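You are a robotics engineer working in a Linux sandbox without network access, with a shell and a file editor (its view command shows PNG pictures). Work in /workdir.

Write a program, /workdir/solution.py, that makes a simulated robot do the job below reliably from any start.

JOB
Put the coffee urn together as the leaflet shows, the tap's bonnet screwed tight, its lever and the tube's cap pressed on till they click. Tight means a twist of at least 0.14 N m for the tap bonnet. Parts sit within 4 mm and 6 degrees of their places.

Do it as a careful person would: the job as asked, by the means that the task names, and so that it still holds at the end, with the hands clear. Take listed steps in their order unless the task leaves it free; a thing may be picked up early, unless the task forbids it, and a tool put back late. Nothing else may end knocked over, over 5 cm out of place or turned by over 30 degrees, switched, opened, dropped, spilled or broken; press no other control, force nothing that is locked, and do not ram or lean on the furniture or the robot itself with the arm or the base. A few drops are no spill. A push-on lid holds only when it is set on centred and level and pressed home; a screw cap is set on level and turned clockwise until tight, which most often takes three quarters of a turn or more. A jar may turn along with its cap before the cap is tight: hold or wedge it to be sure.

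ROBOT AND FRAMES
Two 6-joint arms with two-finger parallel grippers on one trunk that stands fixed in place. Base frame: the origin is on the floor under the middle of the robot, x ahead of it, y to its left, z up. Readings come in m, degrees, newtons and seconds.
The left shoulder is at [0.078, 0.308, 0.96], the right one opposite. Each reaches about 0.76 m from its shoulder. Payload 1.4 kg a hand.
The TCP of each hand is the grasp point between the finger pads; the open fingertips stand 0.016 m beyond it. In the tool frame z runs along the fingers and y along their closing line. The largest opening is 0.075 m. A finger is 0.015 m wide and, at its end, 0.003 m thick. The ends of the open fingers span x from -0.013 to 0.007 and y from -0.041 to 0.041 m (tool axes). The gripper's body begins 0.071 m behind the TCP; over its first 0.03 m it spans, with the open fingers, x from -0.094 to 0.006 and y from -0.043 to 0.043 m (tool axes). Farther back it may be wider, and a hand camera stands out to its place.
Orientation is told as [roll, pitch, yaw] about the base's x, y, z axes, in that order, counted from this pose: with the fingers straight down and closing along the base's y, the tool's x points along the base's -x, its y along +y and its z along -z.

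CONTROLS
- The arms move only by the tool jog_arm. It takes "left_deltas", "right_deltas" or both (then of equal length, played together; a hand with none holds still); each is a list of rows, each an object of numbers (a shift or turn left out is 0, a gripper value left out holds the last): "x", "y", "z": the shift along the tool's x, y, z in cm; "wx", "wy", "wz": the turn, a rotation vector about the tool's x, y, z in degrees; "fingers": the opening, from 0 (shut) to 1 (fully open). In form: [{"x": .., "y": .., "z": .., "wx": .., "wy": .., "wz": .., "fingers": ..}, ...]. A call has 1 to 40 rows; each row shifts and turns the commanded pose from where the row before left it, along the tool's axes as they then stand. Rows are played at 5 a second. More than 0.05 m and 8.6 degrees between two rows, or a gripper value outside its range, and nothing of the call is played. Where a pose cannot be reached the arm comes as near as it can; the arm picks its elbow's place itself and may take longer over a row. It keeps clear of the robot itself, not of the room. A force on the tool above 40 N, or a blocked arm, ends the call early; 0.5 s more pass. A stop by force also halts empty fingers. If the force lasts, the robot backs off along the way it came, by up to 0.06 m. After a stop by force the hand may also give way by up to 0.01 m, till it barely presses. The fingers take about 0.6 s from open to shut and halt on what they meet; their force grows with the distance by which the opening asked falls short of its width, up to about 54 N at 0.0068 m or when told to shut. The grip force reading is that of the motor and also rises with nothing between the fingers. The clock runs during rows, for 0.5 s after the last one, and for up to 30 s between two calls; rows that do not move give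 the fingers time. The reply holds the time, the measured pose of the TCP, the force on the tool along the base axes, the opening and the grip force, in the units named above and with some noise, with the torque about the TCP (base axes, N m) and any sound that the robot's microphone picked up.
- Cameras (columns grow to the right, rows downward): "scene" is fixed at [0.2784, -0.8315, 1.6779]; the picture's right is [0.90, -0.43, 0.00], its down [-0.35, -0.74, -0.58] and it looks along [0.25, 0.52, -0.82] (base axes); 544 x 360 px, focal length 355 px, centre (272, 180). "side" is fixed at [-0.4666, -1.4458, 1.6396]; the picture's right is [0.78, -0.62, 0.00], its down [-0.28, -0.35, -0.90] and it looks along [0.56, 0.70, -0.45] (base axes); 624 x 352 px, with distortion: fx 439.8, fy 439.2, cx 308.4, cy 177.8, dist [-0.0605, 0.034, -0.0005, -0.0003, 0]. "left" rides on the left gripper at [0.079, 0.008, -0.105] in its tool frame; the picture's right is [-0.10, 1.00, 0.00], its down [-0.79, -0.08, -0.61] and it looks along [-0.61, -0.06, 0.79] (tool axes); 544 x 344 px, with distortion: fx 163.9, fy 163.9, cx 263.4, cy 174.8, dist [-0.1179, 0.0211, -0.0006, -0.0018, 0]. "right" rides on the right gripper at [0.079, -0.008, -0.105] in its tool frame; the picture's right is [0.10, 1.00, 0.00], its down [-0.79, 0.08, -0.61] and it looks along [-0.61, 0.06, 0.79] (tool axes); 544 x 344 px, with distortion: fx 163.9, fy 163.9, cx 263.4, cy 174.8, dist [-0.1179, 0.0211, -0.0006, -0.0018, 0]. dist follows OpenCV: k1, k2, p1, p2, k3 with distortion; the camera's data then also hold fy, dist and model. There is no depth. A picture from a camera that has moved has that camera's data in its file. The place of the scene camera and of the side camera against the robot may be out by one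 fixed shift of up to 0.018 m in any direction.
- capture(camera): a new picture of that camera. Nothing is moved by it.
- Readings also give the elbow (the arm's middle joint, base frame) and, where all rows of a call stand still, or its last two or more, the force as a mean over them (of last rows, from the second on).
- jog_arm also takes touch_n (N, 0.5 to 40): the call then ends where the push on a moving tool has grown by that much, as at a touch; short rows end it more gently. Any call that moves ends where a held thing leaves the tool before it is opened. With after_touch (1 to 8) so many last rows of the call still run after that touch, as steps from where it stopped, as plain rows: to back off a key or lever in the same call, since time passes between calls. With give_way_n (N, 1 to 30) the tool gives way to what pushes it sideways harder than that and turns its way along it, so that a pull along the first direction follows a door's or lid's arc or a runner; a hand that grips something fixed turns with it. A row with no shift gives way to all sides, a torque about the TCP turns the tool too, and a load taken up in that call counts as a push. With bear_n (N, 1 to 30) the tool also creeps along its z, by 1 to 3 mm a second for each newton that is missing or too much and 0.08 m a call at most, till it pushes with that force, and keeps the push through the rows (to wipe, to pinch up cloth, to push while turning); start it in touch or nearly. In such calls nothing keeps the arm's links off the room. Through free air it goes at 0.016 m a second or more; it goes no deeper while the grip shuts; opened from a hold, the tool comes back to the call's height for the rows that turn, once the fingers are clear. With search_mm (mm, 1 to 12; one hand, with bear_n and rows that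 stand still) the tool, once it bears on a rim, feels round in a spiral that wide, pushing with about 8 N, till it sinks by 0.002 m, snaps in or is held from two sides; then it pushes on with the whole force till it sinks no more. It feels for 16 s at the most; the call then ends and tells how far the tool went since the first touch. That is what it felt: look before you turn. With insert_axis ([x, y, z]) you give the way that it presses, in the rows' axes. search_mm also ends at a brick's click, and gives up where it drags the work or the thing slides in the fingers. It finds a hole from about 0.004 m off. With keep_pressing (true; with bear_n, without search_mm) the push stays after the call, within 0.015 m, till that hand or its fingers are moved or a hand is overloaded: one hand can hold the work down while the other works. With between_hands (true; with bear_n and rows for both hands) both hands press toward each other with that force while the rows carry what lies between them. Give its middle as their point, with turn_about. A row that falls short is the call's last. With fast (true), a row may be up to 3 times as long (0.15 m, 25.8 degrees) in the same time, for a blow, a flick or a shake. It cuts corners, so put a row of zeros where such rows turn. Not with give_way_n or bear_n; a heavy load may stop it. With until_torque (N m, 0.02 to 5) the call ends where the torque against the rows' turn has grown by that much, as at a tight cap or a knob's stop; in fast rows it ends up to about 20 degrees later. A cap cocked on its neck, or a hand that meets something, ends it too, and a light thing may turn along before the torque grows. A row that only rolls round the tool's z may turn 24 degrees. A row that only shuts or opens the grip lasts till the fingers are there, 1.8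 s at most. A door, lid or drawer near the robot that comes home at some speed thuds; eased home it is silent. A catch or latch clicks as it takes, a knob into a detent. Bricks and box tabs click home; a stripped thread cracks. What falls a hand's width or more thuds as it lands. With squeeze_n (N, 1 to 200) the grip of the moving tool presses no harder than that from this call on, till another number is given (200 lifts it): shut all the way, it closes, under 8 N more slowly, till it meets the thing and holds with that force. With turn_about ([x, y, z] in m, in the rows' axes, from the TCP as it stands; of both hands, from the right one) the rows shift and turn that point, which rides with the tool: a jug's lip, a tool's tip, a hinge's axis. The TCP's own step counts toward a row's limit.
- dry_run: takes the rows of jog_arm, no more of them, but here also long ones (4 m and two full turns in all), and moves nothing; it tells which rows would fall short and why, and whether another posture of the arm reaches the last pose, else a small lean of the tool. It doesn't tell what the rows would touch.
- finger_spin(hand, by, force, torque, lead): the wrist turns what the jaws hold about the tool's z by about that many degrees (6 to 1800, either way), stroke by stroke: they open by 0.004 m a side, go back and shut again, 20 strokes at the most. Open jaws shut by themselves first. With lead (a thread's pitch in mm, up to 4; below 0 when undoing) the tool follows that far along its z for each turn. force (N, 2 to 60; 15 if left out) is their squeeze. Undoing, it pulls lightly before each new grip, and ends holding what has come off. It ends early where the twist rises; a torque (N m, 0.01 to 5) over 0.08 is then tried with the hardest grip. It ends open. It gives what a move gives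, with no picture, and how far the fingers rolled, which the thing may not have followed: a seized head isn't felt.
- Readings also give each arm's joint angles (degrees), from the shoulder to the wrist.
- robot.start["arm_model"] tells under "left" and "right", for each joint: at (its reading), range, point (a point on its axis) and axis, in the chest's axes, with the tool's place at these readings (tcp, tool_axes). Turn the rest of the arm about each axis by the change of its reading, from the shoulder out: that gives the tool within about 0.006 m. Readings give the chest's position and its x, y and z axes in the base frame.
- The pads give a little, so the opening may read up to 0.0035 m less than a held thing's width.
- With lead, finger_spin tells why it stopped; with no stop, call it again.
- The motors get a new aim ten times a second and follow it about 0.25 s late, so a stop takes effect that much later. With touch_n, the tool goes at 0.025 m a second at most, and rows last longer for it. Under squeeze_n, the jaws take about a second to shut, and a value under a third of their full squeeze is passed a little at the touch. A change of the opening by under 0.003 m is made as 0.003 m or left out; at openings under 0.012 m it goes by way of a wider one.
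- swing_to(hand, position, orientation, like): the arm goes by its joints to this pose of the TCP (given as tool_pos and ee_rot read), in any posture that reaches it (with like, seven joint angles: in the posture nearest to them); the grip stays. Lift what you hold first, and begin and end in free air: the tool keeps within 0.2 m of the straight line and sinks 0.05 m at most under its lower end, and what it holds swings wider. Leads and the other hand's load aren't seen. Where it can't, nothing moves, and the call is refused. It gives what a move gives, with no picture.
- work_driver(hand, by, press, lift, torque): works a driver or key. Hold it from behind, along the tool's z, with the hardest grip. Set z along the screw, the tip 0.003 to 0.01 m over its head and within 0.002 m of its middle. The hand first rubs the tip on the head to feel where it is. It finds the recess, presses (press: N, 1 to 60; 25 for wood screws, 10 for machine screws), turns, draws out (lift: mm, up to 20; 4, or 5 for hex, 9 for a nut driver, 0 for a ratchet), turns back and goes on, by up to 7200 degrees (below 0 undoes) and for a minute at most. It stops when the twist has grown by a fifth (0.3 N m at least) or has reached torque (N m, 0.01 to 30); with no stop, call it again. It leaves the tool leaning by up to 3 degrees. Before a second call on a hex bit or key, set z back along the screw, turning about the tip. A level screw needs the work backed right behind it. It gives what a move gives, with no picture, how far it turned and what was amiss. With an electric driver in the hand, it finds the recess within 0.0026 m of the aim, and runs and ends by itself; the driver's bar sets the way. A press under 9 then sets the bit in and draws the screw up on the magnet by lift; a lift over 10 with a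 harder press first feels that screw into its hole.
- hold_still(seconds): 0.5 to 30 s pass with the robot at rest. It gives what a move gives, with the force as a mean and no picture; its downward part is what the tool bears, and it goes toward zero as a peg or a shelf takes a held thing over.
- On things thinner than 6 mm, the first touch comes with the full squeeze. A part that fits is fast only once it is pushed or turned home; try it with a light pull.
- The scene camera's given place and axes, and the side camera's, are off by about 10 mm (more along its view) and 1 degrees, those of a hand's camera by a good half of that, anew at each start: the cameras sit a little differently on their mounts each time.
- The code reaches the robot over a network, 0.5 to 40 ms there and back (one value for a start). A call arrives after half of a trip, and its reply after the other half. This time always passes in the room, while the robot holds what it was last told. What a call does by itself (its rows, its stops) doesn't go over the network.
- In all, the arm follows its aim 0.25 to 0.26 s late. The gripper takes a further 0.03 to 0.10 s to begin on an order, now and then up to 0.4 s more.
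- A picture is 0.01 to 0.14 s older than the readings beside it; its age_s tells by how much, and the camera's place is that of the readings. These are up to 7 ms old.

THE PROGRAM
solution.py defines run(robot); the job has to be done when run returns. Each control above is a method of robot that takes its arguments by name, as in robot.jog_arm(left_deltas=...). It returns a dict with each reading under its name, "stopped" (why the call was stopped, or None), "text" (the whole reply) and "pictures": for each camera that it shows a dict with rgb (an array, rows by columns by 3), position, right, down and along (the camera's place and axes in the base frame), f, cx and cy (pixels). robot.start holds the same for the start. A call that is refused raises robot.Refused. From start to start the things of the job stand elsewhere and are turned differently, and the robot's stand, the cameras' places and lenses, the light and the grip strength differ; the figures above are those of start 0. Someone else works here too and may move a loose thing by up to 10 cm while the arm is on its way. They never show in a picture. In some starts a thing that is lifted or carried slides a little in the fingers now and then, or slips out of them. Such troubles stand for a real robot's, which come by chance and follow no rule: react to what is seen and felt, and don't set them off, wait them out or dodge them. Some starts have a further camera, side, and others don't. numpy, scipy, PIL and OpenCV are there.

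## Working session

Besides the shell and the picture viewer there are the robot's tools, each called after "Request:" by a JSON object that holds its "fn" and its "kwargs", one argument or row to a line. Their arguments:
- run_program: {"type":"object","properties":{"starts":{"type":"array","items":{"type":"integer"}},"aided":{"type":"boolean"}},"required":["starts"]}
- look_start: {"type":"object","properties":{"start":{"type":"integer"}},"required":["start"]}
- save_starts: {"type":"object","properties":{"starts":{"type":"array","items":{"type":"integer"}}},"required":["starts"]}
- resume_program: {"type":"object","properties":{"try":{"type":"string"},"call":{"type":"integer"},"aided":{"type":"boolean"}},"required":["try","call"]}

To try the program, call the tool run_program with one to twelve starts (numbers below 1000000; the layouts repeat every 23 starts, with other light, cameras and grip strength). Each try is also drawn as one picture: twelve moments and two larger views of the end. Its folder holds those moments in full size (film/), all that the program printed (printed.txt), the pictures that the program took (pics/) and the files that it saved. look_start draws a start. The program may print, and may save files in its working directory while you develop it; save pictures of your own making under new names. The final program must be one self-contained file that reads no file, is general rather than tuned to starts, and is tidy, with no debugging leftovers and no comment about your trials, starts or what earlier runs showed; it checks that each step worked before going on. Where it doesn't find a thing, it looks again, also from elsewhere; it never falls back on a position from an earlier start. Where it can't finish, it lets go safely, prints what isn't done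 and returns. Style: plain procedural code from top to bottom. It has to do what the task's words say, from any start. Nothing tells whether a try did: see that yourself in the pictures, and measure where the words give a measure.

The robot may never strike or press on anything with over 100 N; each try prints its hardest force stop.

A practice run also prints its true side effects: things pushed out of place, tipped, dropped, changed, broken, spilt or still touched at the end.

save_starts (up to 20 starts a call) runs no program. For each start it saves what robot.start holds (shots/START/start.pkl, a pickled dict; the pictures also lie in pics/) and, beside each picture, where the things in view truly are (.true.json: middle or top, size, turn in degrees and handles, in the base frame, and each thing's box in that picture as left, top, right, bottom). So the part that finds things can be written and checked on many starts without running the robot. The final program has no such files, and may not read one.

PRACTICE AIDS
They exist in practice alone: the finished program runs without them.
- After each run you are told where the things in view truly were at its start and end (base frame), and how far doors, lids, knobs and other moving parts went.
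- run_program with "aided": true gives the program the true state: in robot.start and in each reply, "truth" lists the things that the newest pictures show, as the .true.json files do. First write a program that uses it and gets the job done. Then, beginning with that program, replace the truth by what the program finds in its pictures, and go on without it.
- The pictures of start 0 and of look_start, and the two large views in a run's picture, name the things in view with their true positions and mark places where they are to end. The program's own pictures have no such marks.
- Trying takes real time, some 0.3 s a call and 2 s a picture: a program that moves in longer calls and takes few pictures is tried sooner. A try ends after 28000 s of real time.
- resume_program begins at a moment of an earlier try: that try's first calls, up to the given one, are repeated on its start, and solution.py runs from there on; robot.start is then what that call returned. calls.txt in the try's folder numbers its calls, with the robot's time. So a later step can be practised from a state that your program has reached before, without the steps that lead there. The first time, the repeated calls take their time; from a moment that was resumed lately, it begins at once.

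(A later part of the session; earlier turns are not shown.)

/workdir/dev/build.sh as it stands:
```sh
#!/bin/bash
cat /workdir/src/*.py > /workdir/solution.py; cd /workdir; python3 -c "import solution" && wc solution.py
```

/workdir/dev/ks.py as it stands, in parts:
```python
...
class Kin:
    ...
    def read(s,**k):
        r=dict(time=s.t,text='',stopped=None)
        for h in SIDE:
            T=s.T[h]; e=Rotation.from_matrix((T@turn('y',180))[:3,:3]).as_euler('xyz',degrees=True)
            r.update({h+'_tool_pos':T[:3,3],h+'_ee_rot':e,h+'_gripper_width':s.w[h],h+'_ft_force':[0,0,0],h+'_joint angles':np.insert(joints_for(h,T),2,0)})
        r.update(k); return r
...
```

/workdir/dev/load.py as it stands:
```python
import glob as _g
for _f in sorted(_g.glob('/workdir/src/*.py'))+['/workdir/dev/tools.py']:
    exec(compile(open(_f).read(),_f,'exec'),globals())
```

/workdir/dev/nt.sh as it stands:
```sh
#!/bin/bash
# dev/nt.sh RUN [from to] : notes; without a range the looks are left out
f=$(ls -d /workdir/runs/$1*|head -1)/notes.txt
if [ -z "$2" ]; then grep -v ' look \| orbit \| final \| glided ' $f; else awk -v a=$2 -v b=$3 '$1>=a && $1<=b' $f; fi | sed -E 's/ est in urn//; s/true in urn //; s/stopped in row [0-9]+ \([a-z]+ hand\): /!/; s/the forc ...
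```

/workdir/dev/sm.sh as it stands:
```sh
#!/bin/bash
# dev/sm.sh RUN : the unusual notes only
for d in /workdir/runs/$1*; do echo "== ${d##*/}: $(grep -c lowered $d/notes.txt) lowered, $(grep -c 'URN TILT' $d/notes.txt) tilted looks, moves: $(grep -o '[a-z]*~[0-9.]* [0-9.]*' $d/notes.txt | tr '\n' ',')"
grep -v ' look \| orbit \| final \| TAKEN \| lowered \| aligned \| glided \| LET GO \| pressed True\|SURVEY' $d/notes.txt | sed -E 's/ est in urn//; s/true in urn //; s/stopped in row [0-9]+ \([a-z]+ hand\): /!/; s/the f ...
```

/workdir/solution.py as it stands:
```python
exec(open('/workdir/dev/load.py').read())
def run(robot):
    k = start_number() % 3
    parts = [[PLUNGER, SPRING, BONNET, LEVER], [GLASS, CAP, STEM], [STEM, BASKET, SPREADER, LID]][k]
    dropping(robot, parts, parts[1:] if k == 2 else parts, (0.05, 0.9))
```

```bash
cd /workdir && for s in 3 18; do W=200 dev/sm.sh 048_start$s/ | head -40; done; ls runs/048_start3/
```

```text
== calls.txt:  lowered,  tilted looks, moves: 
== ck0017.pkl:  lowered,  tilted looks, moves: 
== ck0021.pkl:  lowered,  tilted looks, moves: 
== ck0036.pkl:  lowered,  tilted looks, moves: 
== ck0038.pkl:  lowered,  tilted looks, moves: 
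== ck0059.pkl:  lowered,  tilted looks, moves: 
== ck0069.pkl:  lowered,  tilted looks, moves: 
== ck0073.pkl:  lowered,  tilted looks, moves: 
== ck0076.pkl:  lowered,  tilted looks, moves: 
== ck0093.pkl:  lowered,  tilted looks, moves: 
== ck0095.pkl:  lowered,  tilted looks, moves: 
== ck0117.pkl:  lowered,  tilted looks, moves: 
== ck0153.pkl:  lowered,  tilted looks, moves: 
== ck0190.pkl:  lowered,  tilted looks, moves: 
== ck0212.pkl:  lowered,  tilted looks, moves: 
== ck0250.pkl:  lowered,  tilted looks, moves: 
== ck0287.pkl:  lowered,  tilted looks, moves: 
== ck0291.pkl:  lowered,  tilted looks, moves: 
== ck0293.pkl:  lowered,  tilted looks, moves: 
== ck0310.pkl:  lowered,  tilted looks, moves: 
== ck0312.pkl:  lowered,  tilted looks, moves: 
== ck0334.pkl:  lowered,  tilted looks, moves: 
== ck0427.pkl:  lowered,  tilted looks, moves: 
== ck0446.pkl:  lowered,  tilted looks, moves: 
== ck0448.pkl:  lowered,  tilted looks, moves: 
== ck0469.pkl:  lowered,  tilted looks, moves: 
== ck0479.pkl:  lowered,  tilted looks, moves: 
== ck0483.pkl:  lowered,  tilted looks, moves: 
== ck0485.pkl:  lowered,  tilted looks, moves: 
== data.pkl:  lowered,  tilted looks, moves: 
== dbg:  lowered,  tilted looks, moves: 
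== film:  lowered,  tilted looks, moves: 
== film.png:  lowered,  tilted looks, moves: 
== notes.txt:  lowered,  tilted looks, moves: 
== pics:  lowered,  tilted looks, moves: 
== printed.txt:  lowered,  tilted looks, moves: 
== solution.py:  lowered,  tilted looks, moves: 
== calls.txt:  lowered,  tilted looks, moves: 
== ck0017.pkl:  lowered,  tilted looks, moves: 
== ck0021.pkl:  lowered,  tilted looks, moves: 
== ck0036.pkl:  lowered,  tilted looks, moves: 
== ck0038.pkl:  lowered,  tilted looks, moves: 
== ck0059.pkl:  lowered,  tilted looks, moves: 
== ck0068.pkl:  lowered,  tilted looks, moves: 
== ck0072.pkl:  lowered,  tilted looks, moves: 
== ck0074.pkl:  lowered,  tilted looks, moves: 
== ck0091.pkl:  lowered,  tilted looks, moves: 
== ck0093.pkl:  lowered,  tilted looks, moves: 
== ck0114.pkl:  lowered,  tilted looks, moves: 
== ck0133.pkl:  lowered,  tilted looks, moves: 
== ck0137.pkl:  lowered,  tilted looks, moves: 
== ck0139.pkl:  lowered,  tilted looks, moves: 
== ck0147.pkl:  lowered,  tilted looks, moves: 
== ck0168.pkl:  lowered,  tilted looks, moves: 
== ck0195.pkl:  lowered,  tilted looks, moves: 
== ck0197.pkl:  lowered,  tilted looks, moves: 
== ck0218.pkl:  lowered,  tilted looks, moves: 
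== ck0323.pkl:  lowered,  tilted looks, moves: 
== ck0327.pkl:  lowered,  tilted looks, moves: 
== ck0335.pkl:  lowered,  tilted looks, moves: 
== ck0353.pkl:  lowered,  tilted looks, moves: 
== ck0355.pkl:  lowered,  tilted looks, moves: 
== ck0376.pkl:  lowered,  tilted looks, moves: 
== ck0383.pkl:  lowered,  tilted looks, moves: 
== ck0387.pkl:  lowered,  tilted looks, moves: 
== ck0389.pkl:  lowered,  tilted looks, moves: 
== data.pkl:  lowered,  tilted looks, moves: 
== dbg:  lowered,  tilted looks, moves: 
== film:  lowered,  tilted looks, moves: 
== film.png:  lowered,  tilted looks, moves: 
== notes.txt:  lowered,  tilted looks, moves: 
== pics:  lowered,  tilted looks, moves: 
== printed.txt:  lowered,  tilted looks, moves: 
== solution.py:  lowered,  tilted looks, moves: 
calls.txt
ck0017.pkl
ck0021.pkl
ck0036.pkl
ck0038.pkl
ck0059.pkl
ck0069.pkl
ck0073.pkl
ck0076.pkl
ck0093.pkl
ck0095.pkl
ck0117.pkl
ck0153.pkl
ck0190.pkl
ck0212.pkl
ck0250.pkl
ck0287.pkl
ck0291.pkl
ck0293.pkl
ck0310.pkl
ck0312.pkl
ck0334.pkl
ck0427.pkl
ck0446.pkl
ck0448.pkl
ck0469.pkl
ck0479.pkl
ck0483.pkl
ck0485.pkl
data.pkl
dbg
film
film.png
notes.txt
pics
printed.txt
solution.pygrep: /workdir/runs/048_start3/calls.txt/notes.txt: Not a directory
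grep: /workdir/runs/048_start3/calls.txt/notes.txt: Not a directory
grep: /workdir/runs/048_start3/calls.txt/notes.txt: Not a directory
grep: /workdir/runs/048_start3/calls.txt/notes.txt: Not a directory
grep: /workdir/runs/048_start3/ck0017.pkl/notes.txt: Not a directory
grep: /workdir/runs/048_start3/ck0017.pkl/notes.txt: Not a directory
grep: /workdir/runs/048_start3/ck0017.pkl/notes.txt: Not a directory
grep: /workdir/runs/048_start3/ck0017.pkl/notes.txt: Not a directory
grep: /workdir/runs/048_start3/ck0021.pkl/notes.txt: Not a directory
grep: /workdir/runs/048_start3/ck0021.pkl/notes.txt: Not a directory
grep: /workdir/runs/048_start3/ck0021.pkl/notes.txt: Not a directory
grep: /workdir/runs/048_start3/ck0021.pkl/notes.txt: Not a directory
grep: /workdir/runs/048_start3/ck0036.pkl/notes.txt: Not a directory
grep: /workdir/runs/048_start3/ck0036.pkl/notes.txt: Not a directory
grep: /workdir/runs/048_start3/ck0036.pkl/notes.txt: Not a directory
grep: /workdir/runs/048_start3/ck0036.pkl/notes.txt: Not a directory
grep: /workdir/runs/048_start3/ck0038.pkl/notes.txt: Not a directory
grep: /workdir/runs/048_start3/ck0038.pkl/notes.txt: Not a directory
grep: /workdir/runs/048_start3/ck0038.pkl/notes.txt: Not a directory
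grep: /workdir/runs/048_start3/ck0038.pkl/notes.txt: Not a directory
grep: /workdir/runs/048_start3/ck0059.pkl/notes.txt: Not a directory
grep: /workdir/runs/048_start3/ck0059.pkl/notes.txt: Not a directory
grep: /workdir/runs/048_start3/ck0059.pkl/notes.txt: Not a directory
grep: /workdir/runs/048_start3/ck0059.pkl/notes.txt: Not a directory
grep: /workdir/runs/048_start3/ck0069.pkl/notes.txt: Not a directory
grep: /workdir/runs/048_start3/ck0069.pkl/notes.txt: Not a directory
grep: /workdir/runs/048_start3/ck0069.pkl/notes.txt: Not a directory
grep: /workdir/runs/048_start3/ck0069.pkl/notes.txt: Not a directory
grep: /workdir/runs/048_start3/ck0073.pkl/notes.txt: Not a directory
grep: /workdir/runs/048_start3/ck0073.pkl/notes.txt: Not a directory
grep: /workdir/runs/048_start3/ck0073.pkl/notes.txt: Not a directory
grep: /workdir/runs/048_start3/ck0073.pkl/notes.txt: Not a directory
grep: /workdir/runs/048_start3/ck0076.pkl/notes.txt: Not a directory
grep: /workdir/runs/048_start3/ck0076.pkl/notes.txt: Not a directory
grep: /workdir/runs/048_start3/ck0076.pkl/notes.txt: Not a directory
grep: /workdir/runs/048_start3/ck0076.pkl/notes.txt: Not a directory
grep: /workdir/runs/048_start3/ck0093.pkl/notes.txt: Not a directory
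grep: /workdir/runs/048_start3/ck0093.pkl/notes.txt: Not a directory
grep: /workdir/runs/048_start3/ck0093.pkl/notes.txt: Not a directory
grep: /workdir/runs/048_start3/ck0093.pkl/notes.txt: Not a directory
grep: /workdir/runs/048_start3/ck0095.pkl/notes.txt: Not a directory
grep: /workdir/runs/048_start3/ck0095.pkl/notes.txt: Not a directory
grep: /workdir/runs/048_start3/ck0095.pkl/notes.txt: Not a directory
grep: /workdir/runs/048_start3/ck0095.pkl/notes.txt: Not a directory
grep: /workdir/runs/048_start3/ck0117.pkl/notes.txt: Not a directory
grep: /workdir/runs/048_start3/ck0117.pkl/notes.txt: Not a directory
grep: /workdir/runs/048_start3/ck0117.pkl/notes.txt: Not a directory
grep: /workdir/runs/048_start3/ck0117.pkl/notes.txt: Not a directory
grep: /workdir/runs/048_start3/ck0153.pkl/notes.txt: Not a directory
grep: /workdir/runs/048_start3/ck0153.pkl/notes.txt: Not a directory
grep: /workdir/runs/048_start3/ck0153.pkl/notes.txt: Not a directory
grep: /workdir/runs/048_start3/ck0153.pkl/notes.txt: Not a directory
grep: /workdir/runs/048_start3/ck0190.pkl/notes.txt: Not a directory
grep: /workdir/runs/048_start3/ck0190.pkl/notes.txt: Not a directory
grep: /workdir/runs/048_start3/ck0190.pkl/notes.txt: Not a directory
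grep: /workdir/runs/048_start3/ck0190.pkl/notes.txt: Not a directory
grep: /workdir/runs/048_start3/ck0212.pkl/notes.txt: Not a directory
grep: /workdir/runs/048_start3/ck0212.pkl/notes.txt: Not a directory
grep: /workdir/runs/048_start3/ck0212.pkl/notes.txt: Not a directory
grep: /workdir/runs/048_start3/ck0212.pkl/notes.txt: Not a directory
grep: /workdir/runs/048_start3/ck0250.pkl/notes.txt: Not a directory
grep: /workdir/runs/048_start3/ck0250.pkl/notes.txt: Not a directory
grep: /workdir/runs/048_start3/ck0250.pkl/notes.txt: Not a directory
grep: /workdir/runs/048_start3/ck0250.pkl/notes.txt: Not a directory
grep: /workdir/runs/048_start3/ck0287.pkl/notes.txt: Not a directory
grep: /workdir/runs/048_start3/ck0287.pkl/notes.txt: Not a directory
grep: /workdir/runs/048_start3/ck0287.pkl/notes.txt: Not a directory
grep: /workdir/runs/048_start3/ck0287.pkl/notes.txt: Not a directory
grep: /workdir/runs/048_start3/ck0291.pkl/notes.txt: Not a directory
grep: /workdir/runs/048_start3/ck0291.pkl/notes.txt: Not a directory
grep: /workdir/runs/048_start3/ck0291.pkl/notes.txt: Not a directory
grep: /workdir/runs/048_start3/ck0291.pkl/notes.txt: Not a directory
grep: /workdir/runs/048_start3/ck0293.pkl/notes.txt: Not a directory
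grep: /workdir/runs/048_start3/ck0293.pkl/notes.txt: Not a directory
grep: /workdir/runs/048_start3/ck0293.pkl/notes.txt: Not a directory
grep: /workdir/runs/048_start3/ck0293.pkl/notes.txt: Not a directory
grep: /workdir/runs/048_start3/ck0310.pkl/notes.txt: Not a directory
grep: /workdir/runs/048_start3/ck0310.pkl/notes.txt: Not a directory
grep: /workdir/runs/048_start3/ck0310.pkl/notes.txt: Not a directory
grep: /workdir/runs/048_start3/ck0310.pkl/notes.txt: Not a directory
grep: /workdir/runs/048_start3/ck0312.pkl/notes.txt: Not a directory
grep: /workdir/runs/048_start3/ck0312.pkl/notes.txt: Not a directory
grep: /workdir/runs/048_start3/ck0312.pkl/notes.txt: Not a directory
grep: /workdir/runs/048_start3/ck0312.pkl/notes.txt: Not a directory
grep: /workdir/runs/048_start3/ck0334.pkl/notes.txt: Not a directory
grep: /workdir/runs/048_start3/ck0334.pkl/notes.txt: Not a directory
grep: /workdir/runs/048_start3/ck0334.pkl/notes.txt: Not a directory
grep: /workdir/runs/048_start3/ck0334.pkl/notes.txt: Not a directory
grep: /workdir/runs/048_start3/ck0427.pkl/notes.txt: Not a directory
grep: /workdir/runs/048_start3/ck0427.pkl/notes.txt: Not a directory
grep: /workdir/runs/048_start3/ck0427.pkl/notes.txt: Not a directory
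grep: /workdir/runs/048_start3/ck0427.pkl/notes.txt: Not a directory
grep: /workdir/runs/048_start3/ck0446.pkl/notes.txt: Not a directory
grep: /workdir/runs/048_start3/ck0446.pkl/notes.txt: Not a directory
grep: /workdir/runs/048_start3/ck0446.pkl/notes.txt: Not a directory
grep: /workdir/runs/048_start3/ck0446.pkl/notes.txt: Not a directory
grep: /workdir/runs/048_start3/ck0448.pkl/notes.txt: Not a directory
grep: /workdir/runs/048_start3/ck0448.pkl/notes.txt: Not a directory
grep: /workdir/runs/048_start3/ck0448.pkl/notes.txt: Not a directory
grep: /workdir/runs/048_start3/ck0448.pkl/notes.txt: Not a directory
grep: /workdir/runs/048_start3/ck0469.pkl/notes.txt: Not a directory
grep: /workdir/runs/048_start3/ck0469.pkl/notes.txt: Not a directory
grep: /workdir/runs/048_start3/ck0469.pkl/notes.txt: Not a directory
grep: /workdir/runs/048_start3/ck0469.pkl/notes.txt: Not a directory
grep: /workdir/runs/048_start3/ck0479.pkl/notes.txt: Not a directory
grep: /workdir/runs/048_start3/ck0479.pkl/notes.txt: Not a directory
grep: /workdir/runs/048_start3/ck0479.pkl/notes.txt: Not a directory
grep: /workdir/runs/048_start3/ck0479.pkl/notes.txt: Not a directory
grep: /workdir/runs/048_start3/ck0483.pkl/notes.txt: Not a directory
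grep: /workdir/runs/048_start3/ck0483.pkl/notes.txt: Not a directory
grep: /workdir/runs/048_start3/ck0483.pkl/notes.txt: Not a directory
grep: /workdir/runs/048_start3/ck0483.pkl/notes.txt: Not a directory
grep: /workdir/runs/048_start3/ck0485.pkl/notes.txt: Not a directory
grep: /workdir/runs/048_start3/ck0485.pkl/notes.txt: Not a directory
grep: /workdir/runs/048_start3/ck0485.pkl/notes.txt: Not a directory
grep: /workdir/runs/048_start3/ck0485.pkl/notes.txt: Not a directory
grep: /workdir/runs/048_start3/data.pkl/notes.txt: Not a directory
grep: /workdir/runs/048_start3/data.pkl/notes.txt: Not a directory
grep: /workdir/runs/048_start3/data.pkl/notes.txt: Not a directory
grep: /workdir/runs/048_start3/data.pkl/notes.txt: Not a directory
grep: /workdir/runs/048_start3/dbg/notes.txt: No such file or directory
grep: /workdir/runs/048_start3/dbg/notes.txt: No such file or directory
grep: /workdir/runs/048_start3/dbg/notes.txt: No such file or directory
grep: /workdir/runs/048_start3/dbg/notes.txt: No such file or directory
grep: /workdir/runs/048_start3/film/notes.txt: No such file or directory
grep: /workdir/runs/048_start3/film/notes.txt: No such file or directory
grep: /workdir/runs/048_start3/film/notes.txt: No such file or directory
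grep: /workdir/runs/048_start3/film/notes.txt: No such file or directory
grep: /workdir/runs/048_start3/film.png/notes.txt: Not a directory
grep: /workdir/runs/048_start3/film.png/notes.txt: Not a directory
grep: /workdir/runs/048_start3/film.png/notes.txt: Not a directory
grep: /workdir/runs/048_start3/film.png/notes.txt: Not a directory
grep: /workdir/runs/048_start3/notes.txt/notes.txt: Not a directory
grep: /workdir/runs/048_start3/notes.txt/notes.txt: Not a directory
grep: /workdir/runs/048_start3/notes.txt/notes.txt: Not a directory
grep: /workdir/runs/048_start3/notes.txt/notes.txt: Not a directory
grep: /workdir/runs/048_start3/pics/notes.txt: No such file or directory
grep: /workdir/runs/048_start3/pics/notes.txt: No such file or directory
grep: /workdir/runs/048_start3/pics/notes.txt: No such file or directory
grep: /workdir/runs/048_start3/pics/notes.txt: No such file or directory
grep: /workdir/runs/048_start3/printed.txt/notes.txt: Not a directory
grep: /workdir/runs/048_start3/printed.txt/notes.txt: Not a directory
grep: /workdir/runs/048_start3/printed.txt/notes.txt: Not a directory
grep: /workdir/runs/048_start3/printed.txt/notes.txt: Not a directory
grep: /workdir/runs/048_start3/solution.py/notes.txt: Not a directory
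grep: /workdir/runs/048_start3/solution.py/notes.txt: Not a directory
grep: /workdir/runs/048_start3/solution.py/notes.txt: Not a directory
grep: /workdir/runs/048_start3/solution.py/notes.txt: Not a directory
grep: /workdir/runs/048_start18/calls.txt/notes.txt: Not a directory
grep: /workdir/runs/048_start18/calls.txt/notes.txt: Not a directory
grep: /workdir/runs/048_start18/calls.txt/notes.txt: Not a directory
grep: /workdir/runs/048_start18/calls.txt/notes.txt: Not a directory
grep: /workdir/runs/048_start18/ck0017.pkl/notes.txt: Not a directory
grep: /workdir/runs/048_start18/ck0017.pkl/notes.txt: Not a directory
grep: /workdir/runs/048_start18/ck0017.pkl/notes.txt: Not a directory
grep: /workdir/runs/048_start18/ck0017.pkl/notes.txt: Not a directory
grep: /workdir/runs/048_start18/ck0021.pkl/notes.txt: Not a directory
grep: /workdir/runs/048_start18/ck0021.pkl/notes.txt: Not a directory
grep: /workdir/runs/048_start18/ck0021.pkl/notes.txt: Not a directory
grep: /workdir/runs/048_start18/ck0021.pkl/notes.txt: Not a directory
grep: /workdir/runs/048_start18/ck0036.pkl/notes.txt: Not a directory
grep: /workdir/runs/048_start18/ck0036.pkl/notes.txt: Not a directory
grep: /workdir/runs/048_start18/ck0036.pkl/notes.txt: Not a directory
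grep: /workdir/runs/048_start18/ck0036.pkl/notes.txt: Not a directory
grep: /workdir/runs/048_start18/ck0038.pkl/notes.txt: Not a directory
grep: /workdir/runs/048_start18/ck0038.pkl/notes.txt: Not a directory
grep: /workdir/runs/048_start18/ck0038.pkl/notes.txt: Not a directory
grep: /workdir/runs/048_start18/ck0038.pkl/notes.txt: Not a directory
grep: /workdir/runs/048_start18/ck0059.pkl/notes.txt: Not a directory
grep: /workdir/runs/048_start18/ck0059.pkl/notes.txt: Not a directory
grep: /workdir/runs/048_start18/ck0059.pkl/notes.txt: Not a directory
grep: /workdir/runs/048_start18/ck0059.pkl/notes.txt: Not a directory
grep: /workdir/runs/048_start18/ck0068.pkl/notes.txt: Not a directory
grep: /workdir/runs/048_start18/ck0068.pkl/notes.txt: Not a directory
grep: /workdir/runs/048_start18/ck0068.pkl/notes.txt: Not a directory
grep: /workdir/runs/048_start18/ck0068.pkl/notes.txt: Not a directory
grep: /workdir/runs/048_start18/ck0072.pkl/notes.txt: Not a directory
grep: /workdir/runs/048_start18/ck0072.pkl/notes.txt: Not a directory
grep: /workdir/runs/048_start18/ck0072.pkl/notes.txt: Not a directory
grep: /workdir/runs/048_start18/ck0072.pkl/notes.txt: Not a directory
grep: /workdir/runs/048_start18/ck0074.pkl/notes.txt: Not a directory
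grep: /workdir/runs/048_start18/ck0074.pkl/notes.txt: Not a directory
grep: /workdir/runs/048_start18/ck0074.pkl/notes.txt: Not a directory
grep: /workdir/runs/048_start18/ck0074.pkl/notes.txt: Not a directory
grep: /workdir/runs/048_start18/ck0091.pkl/notes.txt: Not a directory
grep: /workdir/runs/048_start18/ck0091.pkl/notes.txt: Not a directory
grep: /workdir/runs/048_start18/ck0091.pkl/notes.txt: Not a directory
grep: /workdir/runs/048_start18/ck0091.pkl/notes.txt: Not a directory
grep: /workdir/runs/048_start18/ck0093.pkl/notes.txt: Not a directory
grep: /workdir/runs/048_start18/ck0093.pkl/notes.txt: Not a directory
grep: /workdir/runs/048_start18/ck0093.pkl/notes.txt: Not a directory
grep: /workdir/runs/048_start18/ck0093.pkl/notes.txt: Not a directory
grep: /workdir/runs/048_start18/ck0114.pkl/notes.txt: Not a directory
grep: /workdir/runs/048_start18/ck0114.pkl/notes.txt: Not a directory
grep: /workdir/runs/048_start18/ck0114.pkl/notes.txt: Not a directory
grep: /workdir/runs/048_start18/ck0114.pkl/notes.txt: Not a directory
grep: /workdir/runs/048_start18/ck0133.pkl/notes.txt: Not a directory
grep: /workdir/runs/048_start18/ck0133.pkl/notes.txt: Not a directory
grep: /workdir/runs/048_start18/ck0133.pkl/notes.txt: Not a directory
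grep: /workdir/runs/048_start18/ck0133.pkl/notes.txt: Not a directory
grep: /workdir/runs/048_start18/ck0137.pkl/notes.txt: Not a directory
grep: /workdir/runs/048_start18/ck0137.pkl/notes.txt: Not a directory
grep: /workdir/runs/048_start18/ck0137.pkl/notes.txt: Not a directory
grep: /workdir/runs/048_start18/ck0137.pkl/notes.txt: Not a directory
grep: /workdir/runs/048_start18/ck0139.pkl/notes.txt: Not a directory
grep: /workdir/runs/048_start18/ck0139.pkl/notes.txt: Not a directory
grep: /workdir/runs/048_start18/ck0139.pkl/notes.txt: Not a directory
grep: /workdir/runs/048_start18/ck0139.pkl/notes.txt: Not a directory
grep: /workdir/runs/048_start18/ck0147.pkl/notes.txt: Not a directory
grep: /workdir/runs/048_start18/ck0147.pkl/notes.txt: Not a directory
grep: /workdir/runs/048_start18/ck0147.pkl/notes.txt: Not a directory
grep: /workdir/runs/048_start18/ck0147.pkl/notes.txt: Not a directory
grep: /workdir/runs/048_start18/ck0168.pkl/notes.txt: Not a directory
grep: /workdir/runs/048_start18/ck0168.pkl/notes.txt: Not a directory
grep: /workdir/runs/048_start18/ck0168.pkl/notes.txt: Not a directory
grep: /workdir/runs/048_start18/ck0168.pkl/notes.txt: Not a directory
grep: /workdir/runs/048_start18/ck0195.pkl/notes.txt: Not a directory
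grep: /workdir/runs/048_start18/ck0195.pkl/notes.txt: Not a directory
grep: /workdir/runs/048_start18/ck0195.pkl/notes.txt: Not a directory
grep: /workdir/runs/048_start18/ck0195.pkl/notes.txt: Not a directory
grep: /workdir/runs/048_start18/ck0197.pkl/notes.txt: Not a directory
grep: /workdir/runs/048_start18/ck0197.pkl/notes.txt: Not a directory
grep: /workdir/runs/048_start18/ck0197.pkl/notes.txt: Not a directory
grep: /workdir/runs/048_start18/ck0197.pkl/notes.txt: Not a directory
grep: /workdir/runs/048_start18/ck0218.pkl/notes.txt: Not a directory
grep: /workdir/runs/048_start18/ck0218.pkl/notes.txt: Not a directory
grep: /workdir/runs/048_start18/ck0218.pkl/notes.txt: Not a directory
grep: /workdir/runs/048_start18/ck0218.pkl/notes.txt: Not a directory
grep: /workdir/runs/048_start18/ck0323.pkl/notes.txt: Not a directory
grep: /workdir/runs/048_start18/ck0323.pkl/notes.txt: Not a directory
grep: /workdir/runs/048_start18/ck0323.pkl/notes.txt: Not a directory
grep: /workdir/runs/048_start18/ck0323.pkl/notes.txt: Not a directory
grep: /workdir/runs/048_start18/ck0327.pkl/notes.txt: Not a directory
grep: /workdir/runs/048_start18/ck0327.pkl/notes.txt: Not a directory
grep: /workdir/runs/048_start18/ck0327.pkl/notes.txt: Not a directory
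grep: /workdir/runs/048_start18/ck0327.pkl/notes.txt: Not a directory
grep: /workdir/runs/048_start18/ck0335.pkl/notes.txt: Not a directory
grep: /workdir/runs/048_start18/ck0335.pkl/notes.txt: Not a directory
grep: /workdir/runs/048_start18/ck0335.pkl/notes.txt: Not a directory
grep: /workdir/runs/048_start18/ck0335.pkl/notes.txt: Not a directory
grep: /workdir/runs/048_start18/ck0353.pkl/notes.txt: Not a directory
grep: /workdir/runs/048_start18/ck0353.pkl/notes.txt: Not a directory
grep: /workdir/runs/048_start18/ck0353.pkl/notes.txt: Not a directory
grep: /workdir/runs/048_start18/ck0353.pkl/notes.txt: Not a directory
grep: /workdir/runs/048_start18/ck0355.pkl/notes.txt: Not a directory
grep: /workdir/runs/048_start18/ck0355.pkl/notes.txt: Not a directory
grep: /workdir/runs/048_start18/ck0355.pkl/notes.txt: Not a directory
grep: /workdir/runs/048_start18/ck0355.pkl/notes.txt: Not a directory
grep: /workdir/runs/048_start18/ck0376.pkl/notes.txt: Not a directory
grep: /workdir/runs/048_start18/ck0376.pkl/notes.txt: Not a directory
grep: /workdir/runs/048_start18/ck0376.pkl/notes.txt: Not a directory
grep: /workdir/runs/048_start18/ck0376.pkl/notes.txt: Not a directory
grep: /workdir/runs/048_start18/ck0383.pkl/notes.txt: Not a directory
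grep: /workdir/runs/048_start18/ck0383.pkl/notes.txt: Not a directory
grep: /workdir/runs/048_start18/ck0383.pkl/notes.txt: Not a directory
grep: /workdir/runs/048_start18/ck0383.pkl/notes.txt: Not a directory
grep: /workdir/runs/048_start18/ck0387.pkl/notes.txt: Not a directory
grep: /workdir/runs/048_start18/ck0387.pkl/notes.txt: Not a directory
grep: /workdir/runs/048_start18/ck0387.pkl/notes.txt: Not a directory
grep: /workdir/runs/048_start18/ck0387.pkl/notes.txt: Not a directory
grep: /workdir/runs/048_start18/ck0389.pkl/notes.txt: Not a directory
grep: /workdir/runs/048_start18/ck0389.pkl/notes.txt: Not a directory
grep: /workdir/runs/048_start18/ck0389.pkl/notes.txt: Not a directory
grep: /workdir/runs/048_start18/ck0389.pkl/notes.txt: Not a directory
grep: /workdir/runs/048_start18/data.pkl/notes.txt: Not a directory
grep: /workdir/runs/048_start18/data.pkl/notes.txt: Not a directory
grep: /workdir/runs/048_start18/data.pkl/notes.txt: Not a directory
grep: /workdir/runs/048_start18/data.pkl/notes.txt: Not a directory
grep: /workdir/runs/048_start18/dbg/notes.txt: No such file or directory
grep: /workdir/runs/048_start18/dbg/notes.txt: No such file or directory
grep: /workdir/runs/048_start18/dbg/notes.txt: No such file or directory
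grep: /workdir/runs/048_start18/dbg/notes.txt: No such file or directory
grep: /workdir/runs/048_start18/film/notes.txt: No such file or directory
grep: /workdir/runs/048_start18/film/notes.txt: No such file or directory
grep: /workdir/runs/048_start18/film/notes.txt: No such file or directory
grep: /workdir/runs/048_start18/film/notes.txt: No such file or directory
grep: /workdir/runs/048_start18/film.png/notes.txt: Not a directory
grep: /workdir/runs/048_start18/film.png/notes.txt: Not a directory
grep: /workdir/runs/048_start18/film.png/notes.txt: Not a directory
grep: /workdir/runs/048_start18/film.png/notes.txt: Not a directory
grep: /workdir/runs/048_start18/notes.txt/notes.txt: Not a directory
grep: /workdir/runs/048_start18/notes.txt/notes.txt: Not a directory
grep: /workdir/runs/048_start18/notes.txt/notes.txt: Not a directory
grep: /workdir/runs/048_start18/notes.txt/notes.txt: Not a directory
grep: /workdir/runs/048_start18/pics/notes.txt: No such file or directory
grep: /workdir/runs/048_start18/pics/notes.txt: No such file or directory
grep: /workdir/runs/048_start18/pics/notes.txt: No such file or directory
grep: /workdir/runs/048_start18/pics/notes.txt: No such file or directory
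grep: /workdir/runs/048_start18/printed.txt/notes.txt: Not a directory
grep: /workdir/runs/048_start18/printed.txt/notes.txt: Not a directory
grep: /workdir/runs/048_start18/printed.txt/notes.txt: Not a directory
grep: /workdir/runs/048_start18/printed.txt/notes.txt: Not a directory
grep: /workdir/runs/048_start18/solution.py/notes.txt: Not a directory
grep: /workdir/runs/048_start18/solution.py/notes.txt: Not a directory
grep: /workdir/runs/048_start18/solution.py/notes.txt: Not a directory
grep: /workdir/runs/048_start18/solution.py/notes.txt: Not a directory
```

```bash
cd /workdir && python3 - <<'E'
s=open('dev/sm.sh').read()
s=s.replace('for d in /workdir/runs/$1*; do','p=${1%/}; [ -d /workdir/runs/$p ] && L=/workdir/runs/$p || L=$(ls -d /workdir/runs/$p*)\nexec 2>/dev/null\nfor d in $L; do')
open('dev/sm.sh','w').write(s)
s=open('dev/nt.sh').read()
s=s.replace('f=$(ls -d /workdir/runs/$1*|head -1)/notes.txt','p=${1%/}; f=$(ls -d /workdir/runs/$p*|head -1)/notes.txt')
open('dev/nt.sh','w').write(s)
E
W=200 dev/sm.sh 048_start3 2>&1 | head -30; LC_ALL=C dev/build.sh
```

```text
== 048_start3: 1 lowered, 0 tilted looks, moves: urn~0.74 0.86,
36 81s DROPPED plunger [0.432 0.256 0.812] ([0.469, 0.266, 0.749], 100)
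36 81s TROUBLE dropped on purpose ['put_in'] ['F [-0.8, 0.7, -0.6] w 13.6 ', 'F [0.6, 0.2, 0.4] w 13.9 '] []
38 84s TROUBLE the plunger has slipped out of the left hand ['check_hold'] ['F [1.5, 0.6, -0.3] w 25.6 ', 'F [-0.3, 0.1, -0.1] w 13.9 '] [('plunger', [0.469, 0.266, 0.749], 100, -99.0)]
69 139s RECOVER plunger True 0.97(0.473 0.259 0.749 t99 b-14) others ['0.97(0.473 0.259 0.749 t99 b-14)', '0.97(0.470 0.257 0.749 t99 b-12)', '0.88(0.472 0.259 0.750 t90 b-16)'] true ([0.469, 0.266, 0
69 139s SEATED False [244.3 -64.2 99.1] plunger [260. -257.2 13.8] tilt 99.1 | [234.3 -252.3] z [-8. 26.] tilt 100 yaw -3
69 139s TROUBLE the plunger cannot be taken so that it goes in ['fetch'] ['F [0.1, 0.4, -0.7] w 13.6 ', 'F [-1.2, -3.3, -0.7] w 13.9 '] []
73 149s SEATED False [244.3 -63.9 99.2] plunger [260. -257. 14.1] tilt 99.2 | [234.3 -252.3] z [-8. 26.] tilt 100 yaw -3
73 149s TROUBLE the plunger cannot be taken so that it goes in ['fetch'] ['F [0.1, -0.6, 0.0] w 13.6 ', 'F [1.9, 0.0, 1.3] w 13.9 '] []
76 152s SEATED False [244.4 -63.6 99.2] plunger [260. -256.9 14.4] tilt 99.2 | [234.3 -252.3] z [-8. 26.] tilt 100 yaw -3
76 152s TROUBLE the plunger cannot be taken so that it goes in ['fetch'] ['F [-0.5, 0.4, -1.4] w 13.6 ', 'F [0.8, 0.2, 0.8] w 13.9 '] []
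76 152s GIVEN UP plunger
93 172s DROPPED spring [0.453 0.189 0.826] ([0.451, 0.198, 0.748], 0)
93 172s TROUBLE dropped on purpose ['put_in'] ['F [-0.8, -0.2, 1.3] w 21.7 ', 'F [0.5, -0.4, 1.0] w 13.9 '] []
95 174s TROUBLE the spring has slipped out of the left hand ['check_hold'] ['F [0.3, 0.4, -0.7] w 32.8 ', 'F [1.5, 0.2, 0.9] w 13.9 '] [('spring', [0.451, 0.198, 0.748], 0, -93.0)]
136 264s RECOVER spring False others ['0.58(0.453 0.191 0.748 t0 b-179)', '0.56(0.453 0.191 0.748 t0 b-179)', '0.50(0.453 0.191 0.748 t0 b175)'] true ([0.451, 0.198, 0.748], 0, -93.0) 103s
173 350s RECOVER spring False others ['0.59(0.452 0.189 0.748 t0 b175)', '0.58(0.454 0.189 0.748 t0 b-161)', '0.58(0.454 0.189 0.748 t0 b-154)'] true ([0.451, 0.198, 0.748], 0, -93.0) 88s
212 440s RECOVER spring True 0.71(0.421 0.193 0.748 t0 b140) others ['0.78(0.421 0.194 0.748 t0 b168)', '0.71(0.423 0.202 0.748 t0 b-64)', '0.71(0.421 0.193 0.748 t0 b140)'] true ([0.451, 0.198, 0.748
212 440s SEATED False [215.5 -95.5 0.2] spring [277.7 -183.9 1.5] tilt 0.2 | [245.1 -182.8] z [0. 16.] tilt 0 yaw 3
250 508s FIND urn [0.647 -0.02 ] -> (([0.650, -0.025, 0.739]), 177) true (([0.649, -0.014, 0.74 ]), 178, 0)
250 508s HAULED left 0.030 planned [0.644 -0.024] -179 urn est [0.650 -0.025] 177 true [0.649 -0.014] 178 tilt 0
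287 572s FIND urn [0.622 -0.021] -> (([0.623, -0.022, 0.739]), -176) true (([0.622, -0.011, 0.74 ]), -175, 0)
287 572s HAULED left 0.030 planned [0.621 -0.029] -177 urn est [0.623 -0.022] -176 true [0.622 -0.011] -175 tilt 0
287 572s TROUBLE the spring cannot be taken so that it goes in ['fetch'] ['F [-0.7, 0.1, -1.0] w 13.9 ', 'F [-0.4, -0.1, -0.6] w 13.9 '] []
291 601s SEATED False [230.7 -96.4 0.1] spring [186.6 -229.7 0.6] tilt 0.1 | [152.8 -223.5] z [0. 16.] tilt 0 yaw -8
291 601s TROUBLE the spring cannot be taken so that it goes in ['fetch'] ['F [-0.2, 0.0, 0.6] w 13.9 ', 'F [-1.0, 0.5, -1.5] w 13.9 '] []
293 601s SEATED False [230.7 -96.3 0.1] spring [186.8 -229.7 0.7] tilt 0.1 | [152.8 -223.5] z [0. 16.] tilt 0 yaw -8
293 601s TROUBLE the spring cannot be taken so that it goes in ['fetch'] ['F [-0.2, 0.0, 0.6] w 13.9 ', 'F [-1.0, 0.5, -1.5] w 13.9 '] []
293 601s GIVEN UP spring
310 674s DROPPED bonnet [0.450 -0.055 0.881] ([0.479, -0.281, 0.749], 0)
 1931 12842 95463 solution.py
```

Request:
{"fn": "run_program", "kwargs": {
  "starts": [100,101,102,103,104,105]
}}

```text
start 100: the program ran to its end; ended at 667 s after 489 calls; force stops 0; side effects: none; picture: runs/049_start100/film.png
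truly, at the start (base frame, m): coffee urn middle [0.627, 0.124, 0.87], turned -177.0 degrees; tap plunger middle [0.36, 0.349, 0.789], turned -96.0 degrees; tap spring middle [0.354, 0.295, 0.77], turned -96.0 degrees; sight tube middle [0.341, 0.18, 0.831], turned -96.0 degrees; pump stem middle [0.487, -0.181, 0.835], turned 147.0 degrees; coffee basket middle [0.655, -0.182, 0.775], turned 114.0 degrees; spreader plate middle [0.461, -0.361, 0.748], turned 154.0 degrees; urn lid middle [0.606, 0.44, 0.764], turned 52.0 degrees; tap bonnet middle [0.43, 0.358, 0.749], turned 92.0 degrees; tap lever middle [0.348, 0.237, 0.788], turned -96.0 degrees; tube cap middle [0.404, 0.088, 0.752], turned -82.0 degrees; tap parts board middle [0.351, 0.265, 0.756], turned -96.0 degrees
truly, at the end (base frame, m): coffee urn middle [0.536, 0.048, 0.87], turned -155.0 degrees; tap plunger middle [0.483, 0.159, 0.845], turned -170.0 degrees; sight tube middle [0.435, 0.031, 0.91], turned -115.0 degrees; pump stem middle [0.554, 0.009, 0.885], turned 165.0 degrees; coffee basket middle [0.555, 0.008, 0.937], turned 160.0 degrees; spreader plate middle [0.554, 0.009, 0.972], turned -161.0 degrees; urn lid middle [0.555, 0.011, 1.015], turned 6.0 degrees; tap bonnet middle [0.484, 0.159, 0.851], turned 40.0 degrees; tap lever middle [0.483, 0.159, 0.887], turned 23.0 degrees; tube cap middle [0.434, 0.031, 0.99], turned -56.0 degrees; tap parts board middle [0.351, 0.265, 0.756], turned -96.0 degrees
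The urn is put together.

start 101: the program ran to its end; ended at 799 s after 541 calls; force stops 0; side effects: none; picture: runs/049_start101/film.png
truly, at the start (base frame, m): coffee urn middle [0.644, -0.012, 0.87], turned -15.0 degrees; tap plunger middle [0.453, 0.37, 0.789], turned -110.0 degrees; sight tube middle [0.395, 0.21, 0.831], turned -110.0 degrees; pump stem middle [0.336, -0.242, 0.835], turned 37.0 degrees; coffee basket middle [0.648, -0.383, 0.775], turned -74.0 degrees; spreader plate middle [0.414, -0.503, 0.748], turned -67.0 degrees; urn lid middle [0.712, 0.324, 0.764], turned -103.0 degrees; tap bonnet middle [0.431, -0.114, 0.749], turned 150.0 degrees; tap lever middle [0.414, 0.263, 0.788], turned -110.0 degrees; tube cap middle [0.49, -0.232, 0.752], turned 117.0 degrees; tap parts board middle [0.424, 0.29, 0.756], turned -110.0 degrees
truly, at the end (base frame, m): coffee urn middle [0.472, 0.012, 0.87], turned -55.0 degrees; tap plunger middle [0.371, -0.058, 0.845], turned -164.0 degrees; sight tube middle [0.506, -0.086, 0.91], turned -126.0 degrees; pump stem middle [0.506, 0.036, 0.885], turned 74.0 degrees; coffee basket middle [0.506, 0.036, 0.937], turned -29.0 degrees; spreader plate middle [0.507, 0.036, 0.972], turned -3.0 degrees; urn lid middle [0.507, 0.038, 1.015], turned -128.0 degrees; tap bonnet middle [0.372, -0.058, 0.851], turned 90.0 degrees; tap lever middle [0.371, -0.058, 0.887], turned -54.0 degrees; tube cap middle [0.506, -0.086, 0.99], turned 113.0 degrees; tap parts board middle [0.424, 0.29, 0.756], turned -110.0 degrees
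Setback: the tube cap is not where it was
The urn is put together.

start 102: the program ran to its end; ended at 767 s after 551 calls; force stops 0; side effects: none; picture: runs/049_start102/film.png
truly, at the start (base frame, m): coffee urn middle [0.662, -0.1, 0.87], turned -94.0 degrees; tap plunger middle [0.461, 0.192, 0.789], turned -90.0 degrees; tap spring middle [0.461, 0.137, 0.77], turned -90.0 degrees; sight tube middle [0.462, 0.022, 0.831], turned -90.0 degrees; pump stem middle [0.394, -0.271, 0.835], turned 127.0 degrees; coffee basket middle [0.571, -0.327, 0.775], turned 2.0 degrees; spreader plate middle [0.496, -0.535, 0.748], turned 176.0 degrees; urn lid middle [0.723, 0.232, 0.764], turned -112.0 degrees; tap bonnet middle [0.492, 0.301, 0.749], turned -42.0 degrees; tap lever middle [0.462, 0.079, 0.788], turned -90.0 degrees; tube cap middle [0.41, -0.129, 0.752], turned -64.0 degrees; tap parts board middle [0.462, 0.107, 0.756], turned -90.0 degrees
truly, at the end (base frame, m): coffee urn middle [0.474, -0.133, 0.87], turned -90.0 degrees; tap plunger middle [0.352, -0.132, 0.845], turned -140.0 degrees; sight tube middle [0.446, -0.232, 0.91], turned -94.0 degrees; pump stem middle [0.516, -0.133, 0.885], turned 117.0 degrees; coffee basket middle [0.516, -0.133, 0.937], turned 12.0 degrees; spreader plate middle [0.517, -0.133, 0.972], turned -135.0 degrees; urn lid middle [0.516, -0.132, 1.015], turned -152.0 degrees; tap bonnet middle [0.352, -0.133, 0.851], turned -134.0 degrees; tap lever middle [0.352, -0.132, 0.887], turned -90.0 degrees; tube cap middle [0.446, -0.232, 0.99], turned -73.0 degrees
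The urn is put together.

start 103: the program ran to its end; ended at 796 s after 553 calls; force stops 0; side effects: none; picture: runs/049_start103/film.png
truly, at the start (base frame, m): coffee urn middle [0.664, -0.117, 0.87], turned -91.0 degrees; tap plunger middle [0.408, 0.284, 0.789], turned -55.0 degrees; tap spring middle [0.439, 0.239, 0.77], turned -55.0 degrees; sight tube middle [0.505, 0.145, 0.831], turned -55.0 degrees; pump stem middle [0.433, -0.268, 0.835], turned 22.0 degrees; coffee basket middle [0.676, -0.358, 0.775], turned -76.0 degrees; spreader plate middle [0.53, -0.596, 0.748], turned -168.0 degrees; urn lid middle [0.782, 0.186, 0.764], turned 118.0 degrees; tap bonnet middle [0.457, -0.077, 0.749], turned -73.0 degrees; tap lever middle [0.473, 0.191, 0.788], turned -55.0 degrees; tube cap middle [0.525, -0.451, 0.752], turned 10.0 degrees; tap parts board middle [0.456, 0.214, 0.756], turned -55.0 degrees
truly, at the end (base frame, m): coffee urn middle [0.492, -0.067, 0.87], turned -119.0 degrees; tap plunger middle [0.386, -0.008, 0.845], turned -89.0 degrees; tap spring middle [0.385, -0.007, 0.844], turned -78.0 degrees; sight tube middle [0.419, -0.14, 0.91], turned -69.0 degrees; pump stem middle [0.529, -0.087, 0.885], turned 23.0 degrees; coffee basket middle [0.528, -0.087, 0.937], turned -76.0 degrees; spreader plate middle [0.529, -0.087, 0.972], turned -135.0 degrees; urn lid middle [0.53, -0.087, 1.015], turned 86.0 degrees; tap bonnet middle [0.385, -0.007, 0.851], turned -94.0 degrees; tap lever middle [0.386, -0.008, 0.887], turned -120.0 degrees; tube cap middle [0.419, -0.14, 0.99], turned 51.0 degrees
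Setback: the right arm was stopped: stopped in row 15 (right hand): the held thing left the tool; the commanded pose is now the measured one
Setback: the spreader plate has slipped out of the right hand
The urn is put together.

start 104: the program ran to its end; ended at 827 s after 583 calls; force stops 0; side effects: none; picture: runs/049_start104/film.png
truly, at the start (base frame, m): coffee urn middle [0.709, 0.136, 0.87], turned -48.0 degrees; tap plunger middle [0.445, 0.339, 0.789], turned -82.0 degrees; tap spring middle [0.453, 0.285, 0.77], turned -82.0 degrees; sight tube middle [0.468, 0.171, 0.831], turned -82.0 degrees; pump stem middle [0.481, -0.019, 0.835], turned -73.0 degrees; coffee basket middle [0.693, -0.202, 0.775], turned -100.0 degrees; spreader plate middle [0.516, -0.301, 0.748], turned -161.0 degrees; urn lid middle [0.715, 0.537, 0.764], turned -178.0 degrees; tap bonnet middle [0.484, 0.498, 0.749], turned 107.0 degrees; tap lever middle [0.46, 0.227, 0.788], turned -82.0 degrees; tube cap middle [0.463, -0.148, 0.752], turned -161.0 degrees; tap parts board middle [0.457, 0.255, 0.756], turned -82.0 degrees
truly, at the end (base frame, m): coffee urn middle [0.494, -0.019, 0.87], turned -51.0 degrees; tap plunger middle [0.399, -0.096, 0.845], turned -131.0 degrees; sight tube middle [0.535, -0.114, 0.91], turned -71.0 degrees; pump stem middle [0.526, 0.008, 0.885], turned -71.0 degrees; coffee basket middle [0.526, 0.008, 0.937], turned -70.0 degrees; spreader plate middle [0.526, 0.008, 0.972], turned -122.0 degrees; urn lid middle [0.526, 0.008, 1.015], turned 131.0 degrees; tap bonnet middle [0.399, -0.097, 0.851], turned 29.0 degrees; tap lever middle [0.399, -0.096, 0.887], turned -49.0 degrees; tube cap middle [0.535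, -0.114, 0.99], turned 129.0 degrees
Setback: the pump stem is not where it was
The urn is put together.

start 105: the program ran to its end; ended at 790 s after 588 calls; force stops 0; side effects: none; picture: runs/049_start105/film.png
truly, at the start (base frame, m): coffee urn middle [0.56, 0.549, 0.87], turned 145.0 degrees; tap plunger middle [0.076, 0.565, 0.789], turned -51.0 degrees; tap spring middle [0.11, 0.522, 0.77], turned -51.0 degrees; sight tube middle [0.183, 0.433, 0.831], turned -51.0 degrees; pump stem middle [0.368, 0.362, 0.835], turned 57.0 degrees; coffee basket middle [0.51, 0.196, 0.775], turned 129.0 degrees; spreader plate middle [0.684, 0.025, 0.748], turned 2.0 degrees; urn lid middle [0.344, 0.779, 0.764], turned 51.0 degrees; tap bonnet middle [0.185, 0.558, 0.749], turned -162.0 degrees; tap lever middle [0.147, 0.477, 0.788], turned -51.0 degrees; tube cap middle [0.259, 0.484, 0.752], turned -171.0 degrees; tap parts board middle [0.129, 0.499, 0.756], turned -51.0 degrees
truly, at the end (base frame, m): coffee urn middle [0.51, 0.468, 0.87], turned -148.0 degrees; sight tube middle [0.41, 0.439, 0.91], turned -148.0 degrees; pump stem middle [0.532, 0.431, 0.885], turned 57.0 degrees; coffee basket middle [0.532, 0.432, 0.937], turned 163.0 degrees; spreader plate middle [0.533, 0.432, 0.972], turned 52.0 degrees; urn lid middle [0.532, 0.431, 1.015], turned 13.0 degrees; tap bonnet middle [0.444, 0.571, 0.851], turned 105.0 degrees; tap lever middle [0.444, 0.571, 0.887], turned -148.0 degrees; tube cap middle [0.411, 0.439, 0.99], turned 112.0 degrees; tap parts board middle [0.129, 0.499, 0.756], turned -51.0 degrees
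Setback: the pump stem did not go in
The urn is put together.
```

```bash
cd /workdir && cp solution.py /tmp/good_049.py && cp -r src /tmp/src_049 && for d in runs/0{3,4}*; do case $d in runs/048*) continue;; esac; if grep -q 'dropping' $d/solution.py 2>/dev/null; then continue; fi; x=$(grep -h 'slipped' $d/printed.txt $d/notes.txt 2>/dev/null | grep -o 'the [a-z ]* has slipped' | sort | uniq -c | tr '\n' ' ' | sed 's/  */ /g; s/ has slipped//g; s/the //g'); [ -n "$x" ] && echo "${d##*/}: $x"; done | head -50; ls -d runs/0{3,4}* | wc -l
```

```text
032_start1:  2 pump stem 
032_start13:  2 tap lever 
032_start6:  4 pump stem 
044_start11:  2 tube cap 
044_start22:  2 spreader plate 
044_start6:  4 spreader plate 
046_start13:  2 spreader plate 
047_start16:  2 urn lid 
047_start18:  2 coffee basket 
047_start9:  2 spreader plate 
049_start103:  1 spreader plate 
77
```

```bash
cd /workdir && grep -l 'left the tool' runs/*/notes.txt runs/*/printed.txt runs/*/calls.txt 2>/dev/null | sed 's/runs\///' | tr '\n' ' '; echo; cat dev/slips.py | cut -c1-200 | head -30; ls -d runs/* | sed 's/runs\///; s/_start.*//' | uniq -c | awk '$1>2{printf "%s:%s ", $2, $1}'
```

```text
028_start11/notes.txt 032_start1/notes.txt 032_start6/notes.txt 044_start11/notes.txt 044_start22/notes.txt 044_start6/notes.txt 047_start16/notes.txt 047_start18/notes.txt 047_start9/notes.txt 048_start16/notes.txt 048_start26/notes.txt 048_start31/notes.txt 048_start5/notes.txt 028_start11/printed.txt 032_start1/printed.txt 032_start6/printed.txt 044_start11/printed.txt 044_start22/printed.txt 044_start6/printed.txt 047_start16/printed.txt 047_start18/printed.txt 047_start9/printed.txt 048_start16/printed.txt 048_start26/printed.txt 048_start31/printed.txt 048_start5/printed.txt 049_start103/printed.txt 
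# true movement of held parts in the hand: python3 dev/slips.py RUNPREFIX
import os,sys; os.environ['KIN']='1'
exec(open('/workdir/dev/load.py').read())
for run in sorted(glob.glob('/workdir/runs/'+sys.argv[1]+'*')):
    d=pickle.load(open(run+'/data.pkl','rb')); begin(Fake(d['start'])); last=None; out=''
    for s in d['shots']:
        h=s['cam']; n=s['held'].get(h)
        if not n or n not in s['truth']:
            if not s['held']: last=None
            continue
        POSE.update(s['pose']); ON.update(s['on']); BENT.update(s['bent']); take_readings(s['read'])
        g=true_pose(s['truth'][URN])[:3,3]-pose_of(URN)[:3,3]; T=tool_pose(h)
        p=carry(inverse(T),(np.array(s['truth'][n]['centre'])-g)[None])[0]
        if last is None or last[0]!=n:
            last=(n,POSE[n].copy()); out+='\n  %s p%.0f @%d:'%(n.split()[-1],np.degrees(np.arccos(-POSE[n][2,2])),s['n'])
        p0=carry(last[1],np.array([[0,0,SKINS[n][:,2].max()/2]]))[0]
        v=1000*turn('z',90-bearing(T[:,1]))[:3,:3]@T[:3,:3]@(p-p0)
        out+=' %.0f,%.0f/%d'%(v[0],v[2],round(s['truth'][n].get('tilt',0)-np.degrees(np.arccos(min(1,(T@last[1])[2,2])))))
    print(run.split('/')[-1],out.replace('-0','0'))
010:6 028:4 032:10 043:8 044:8 046:6 047:12 048:12 049:6 
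```

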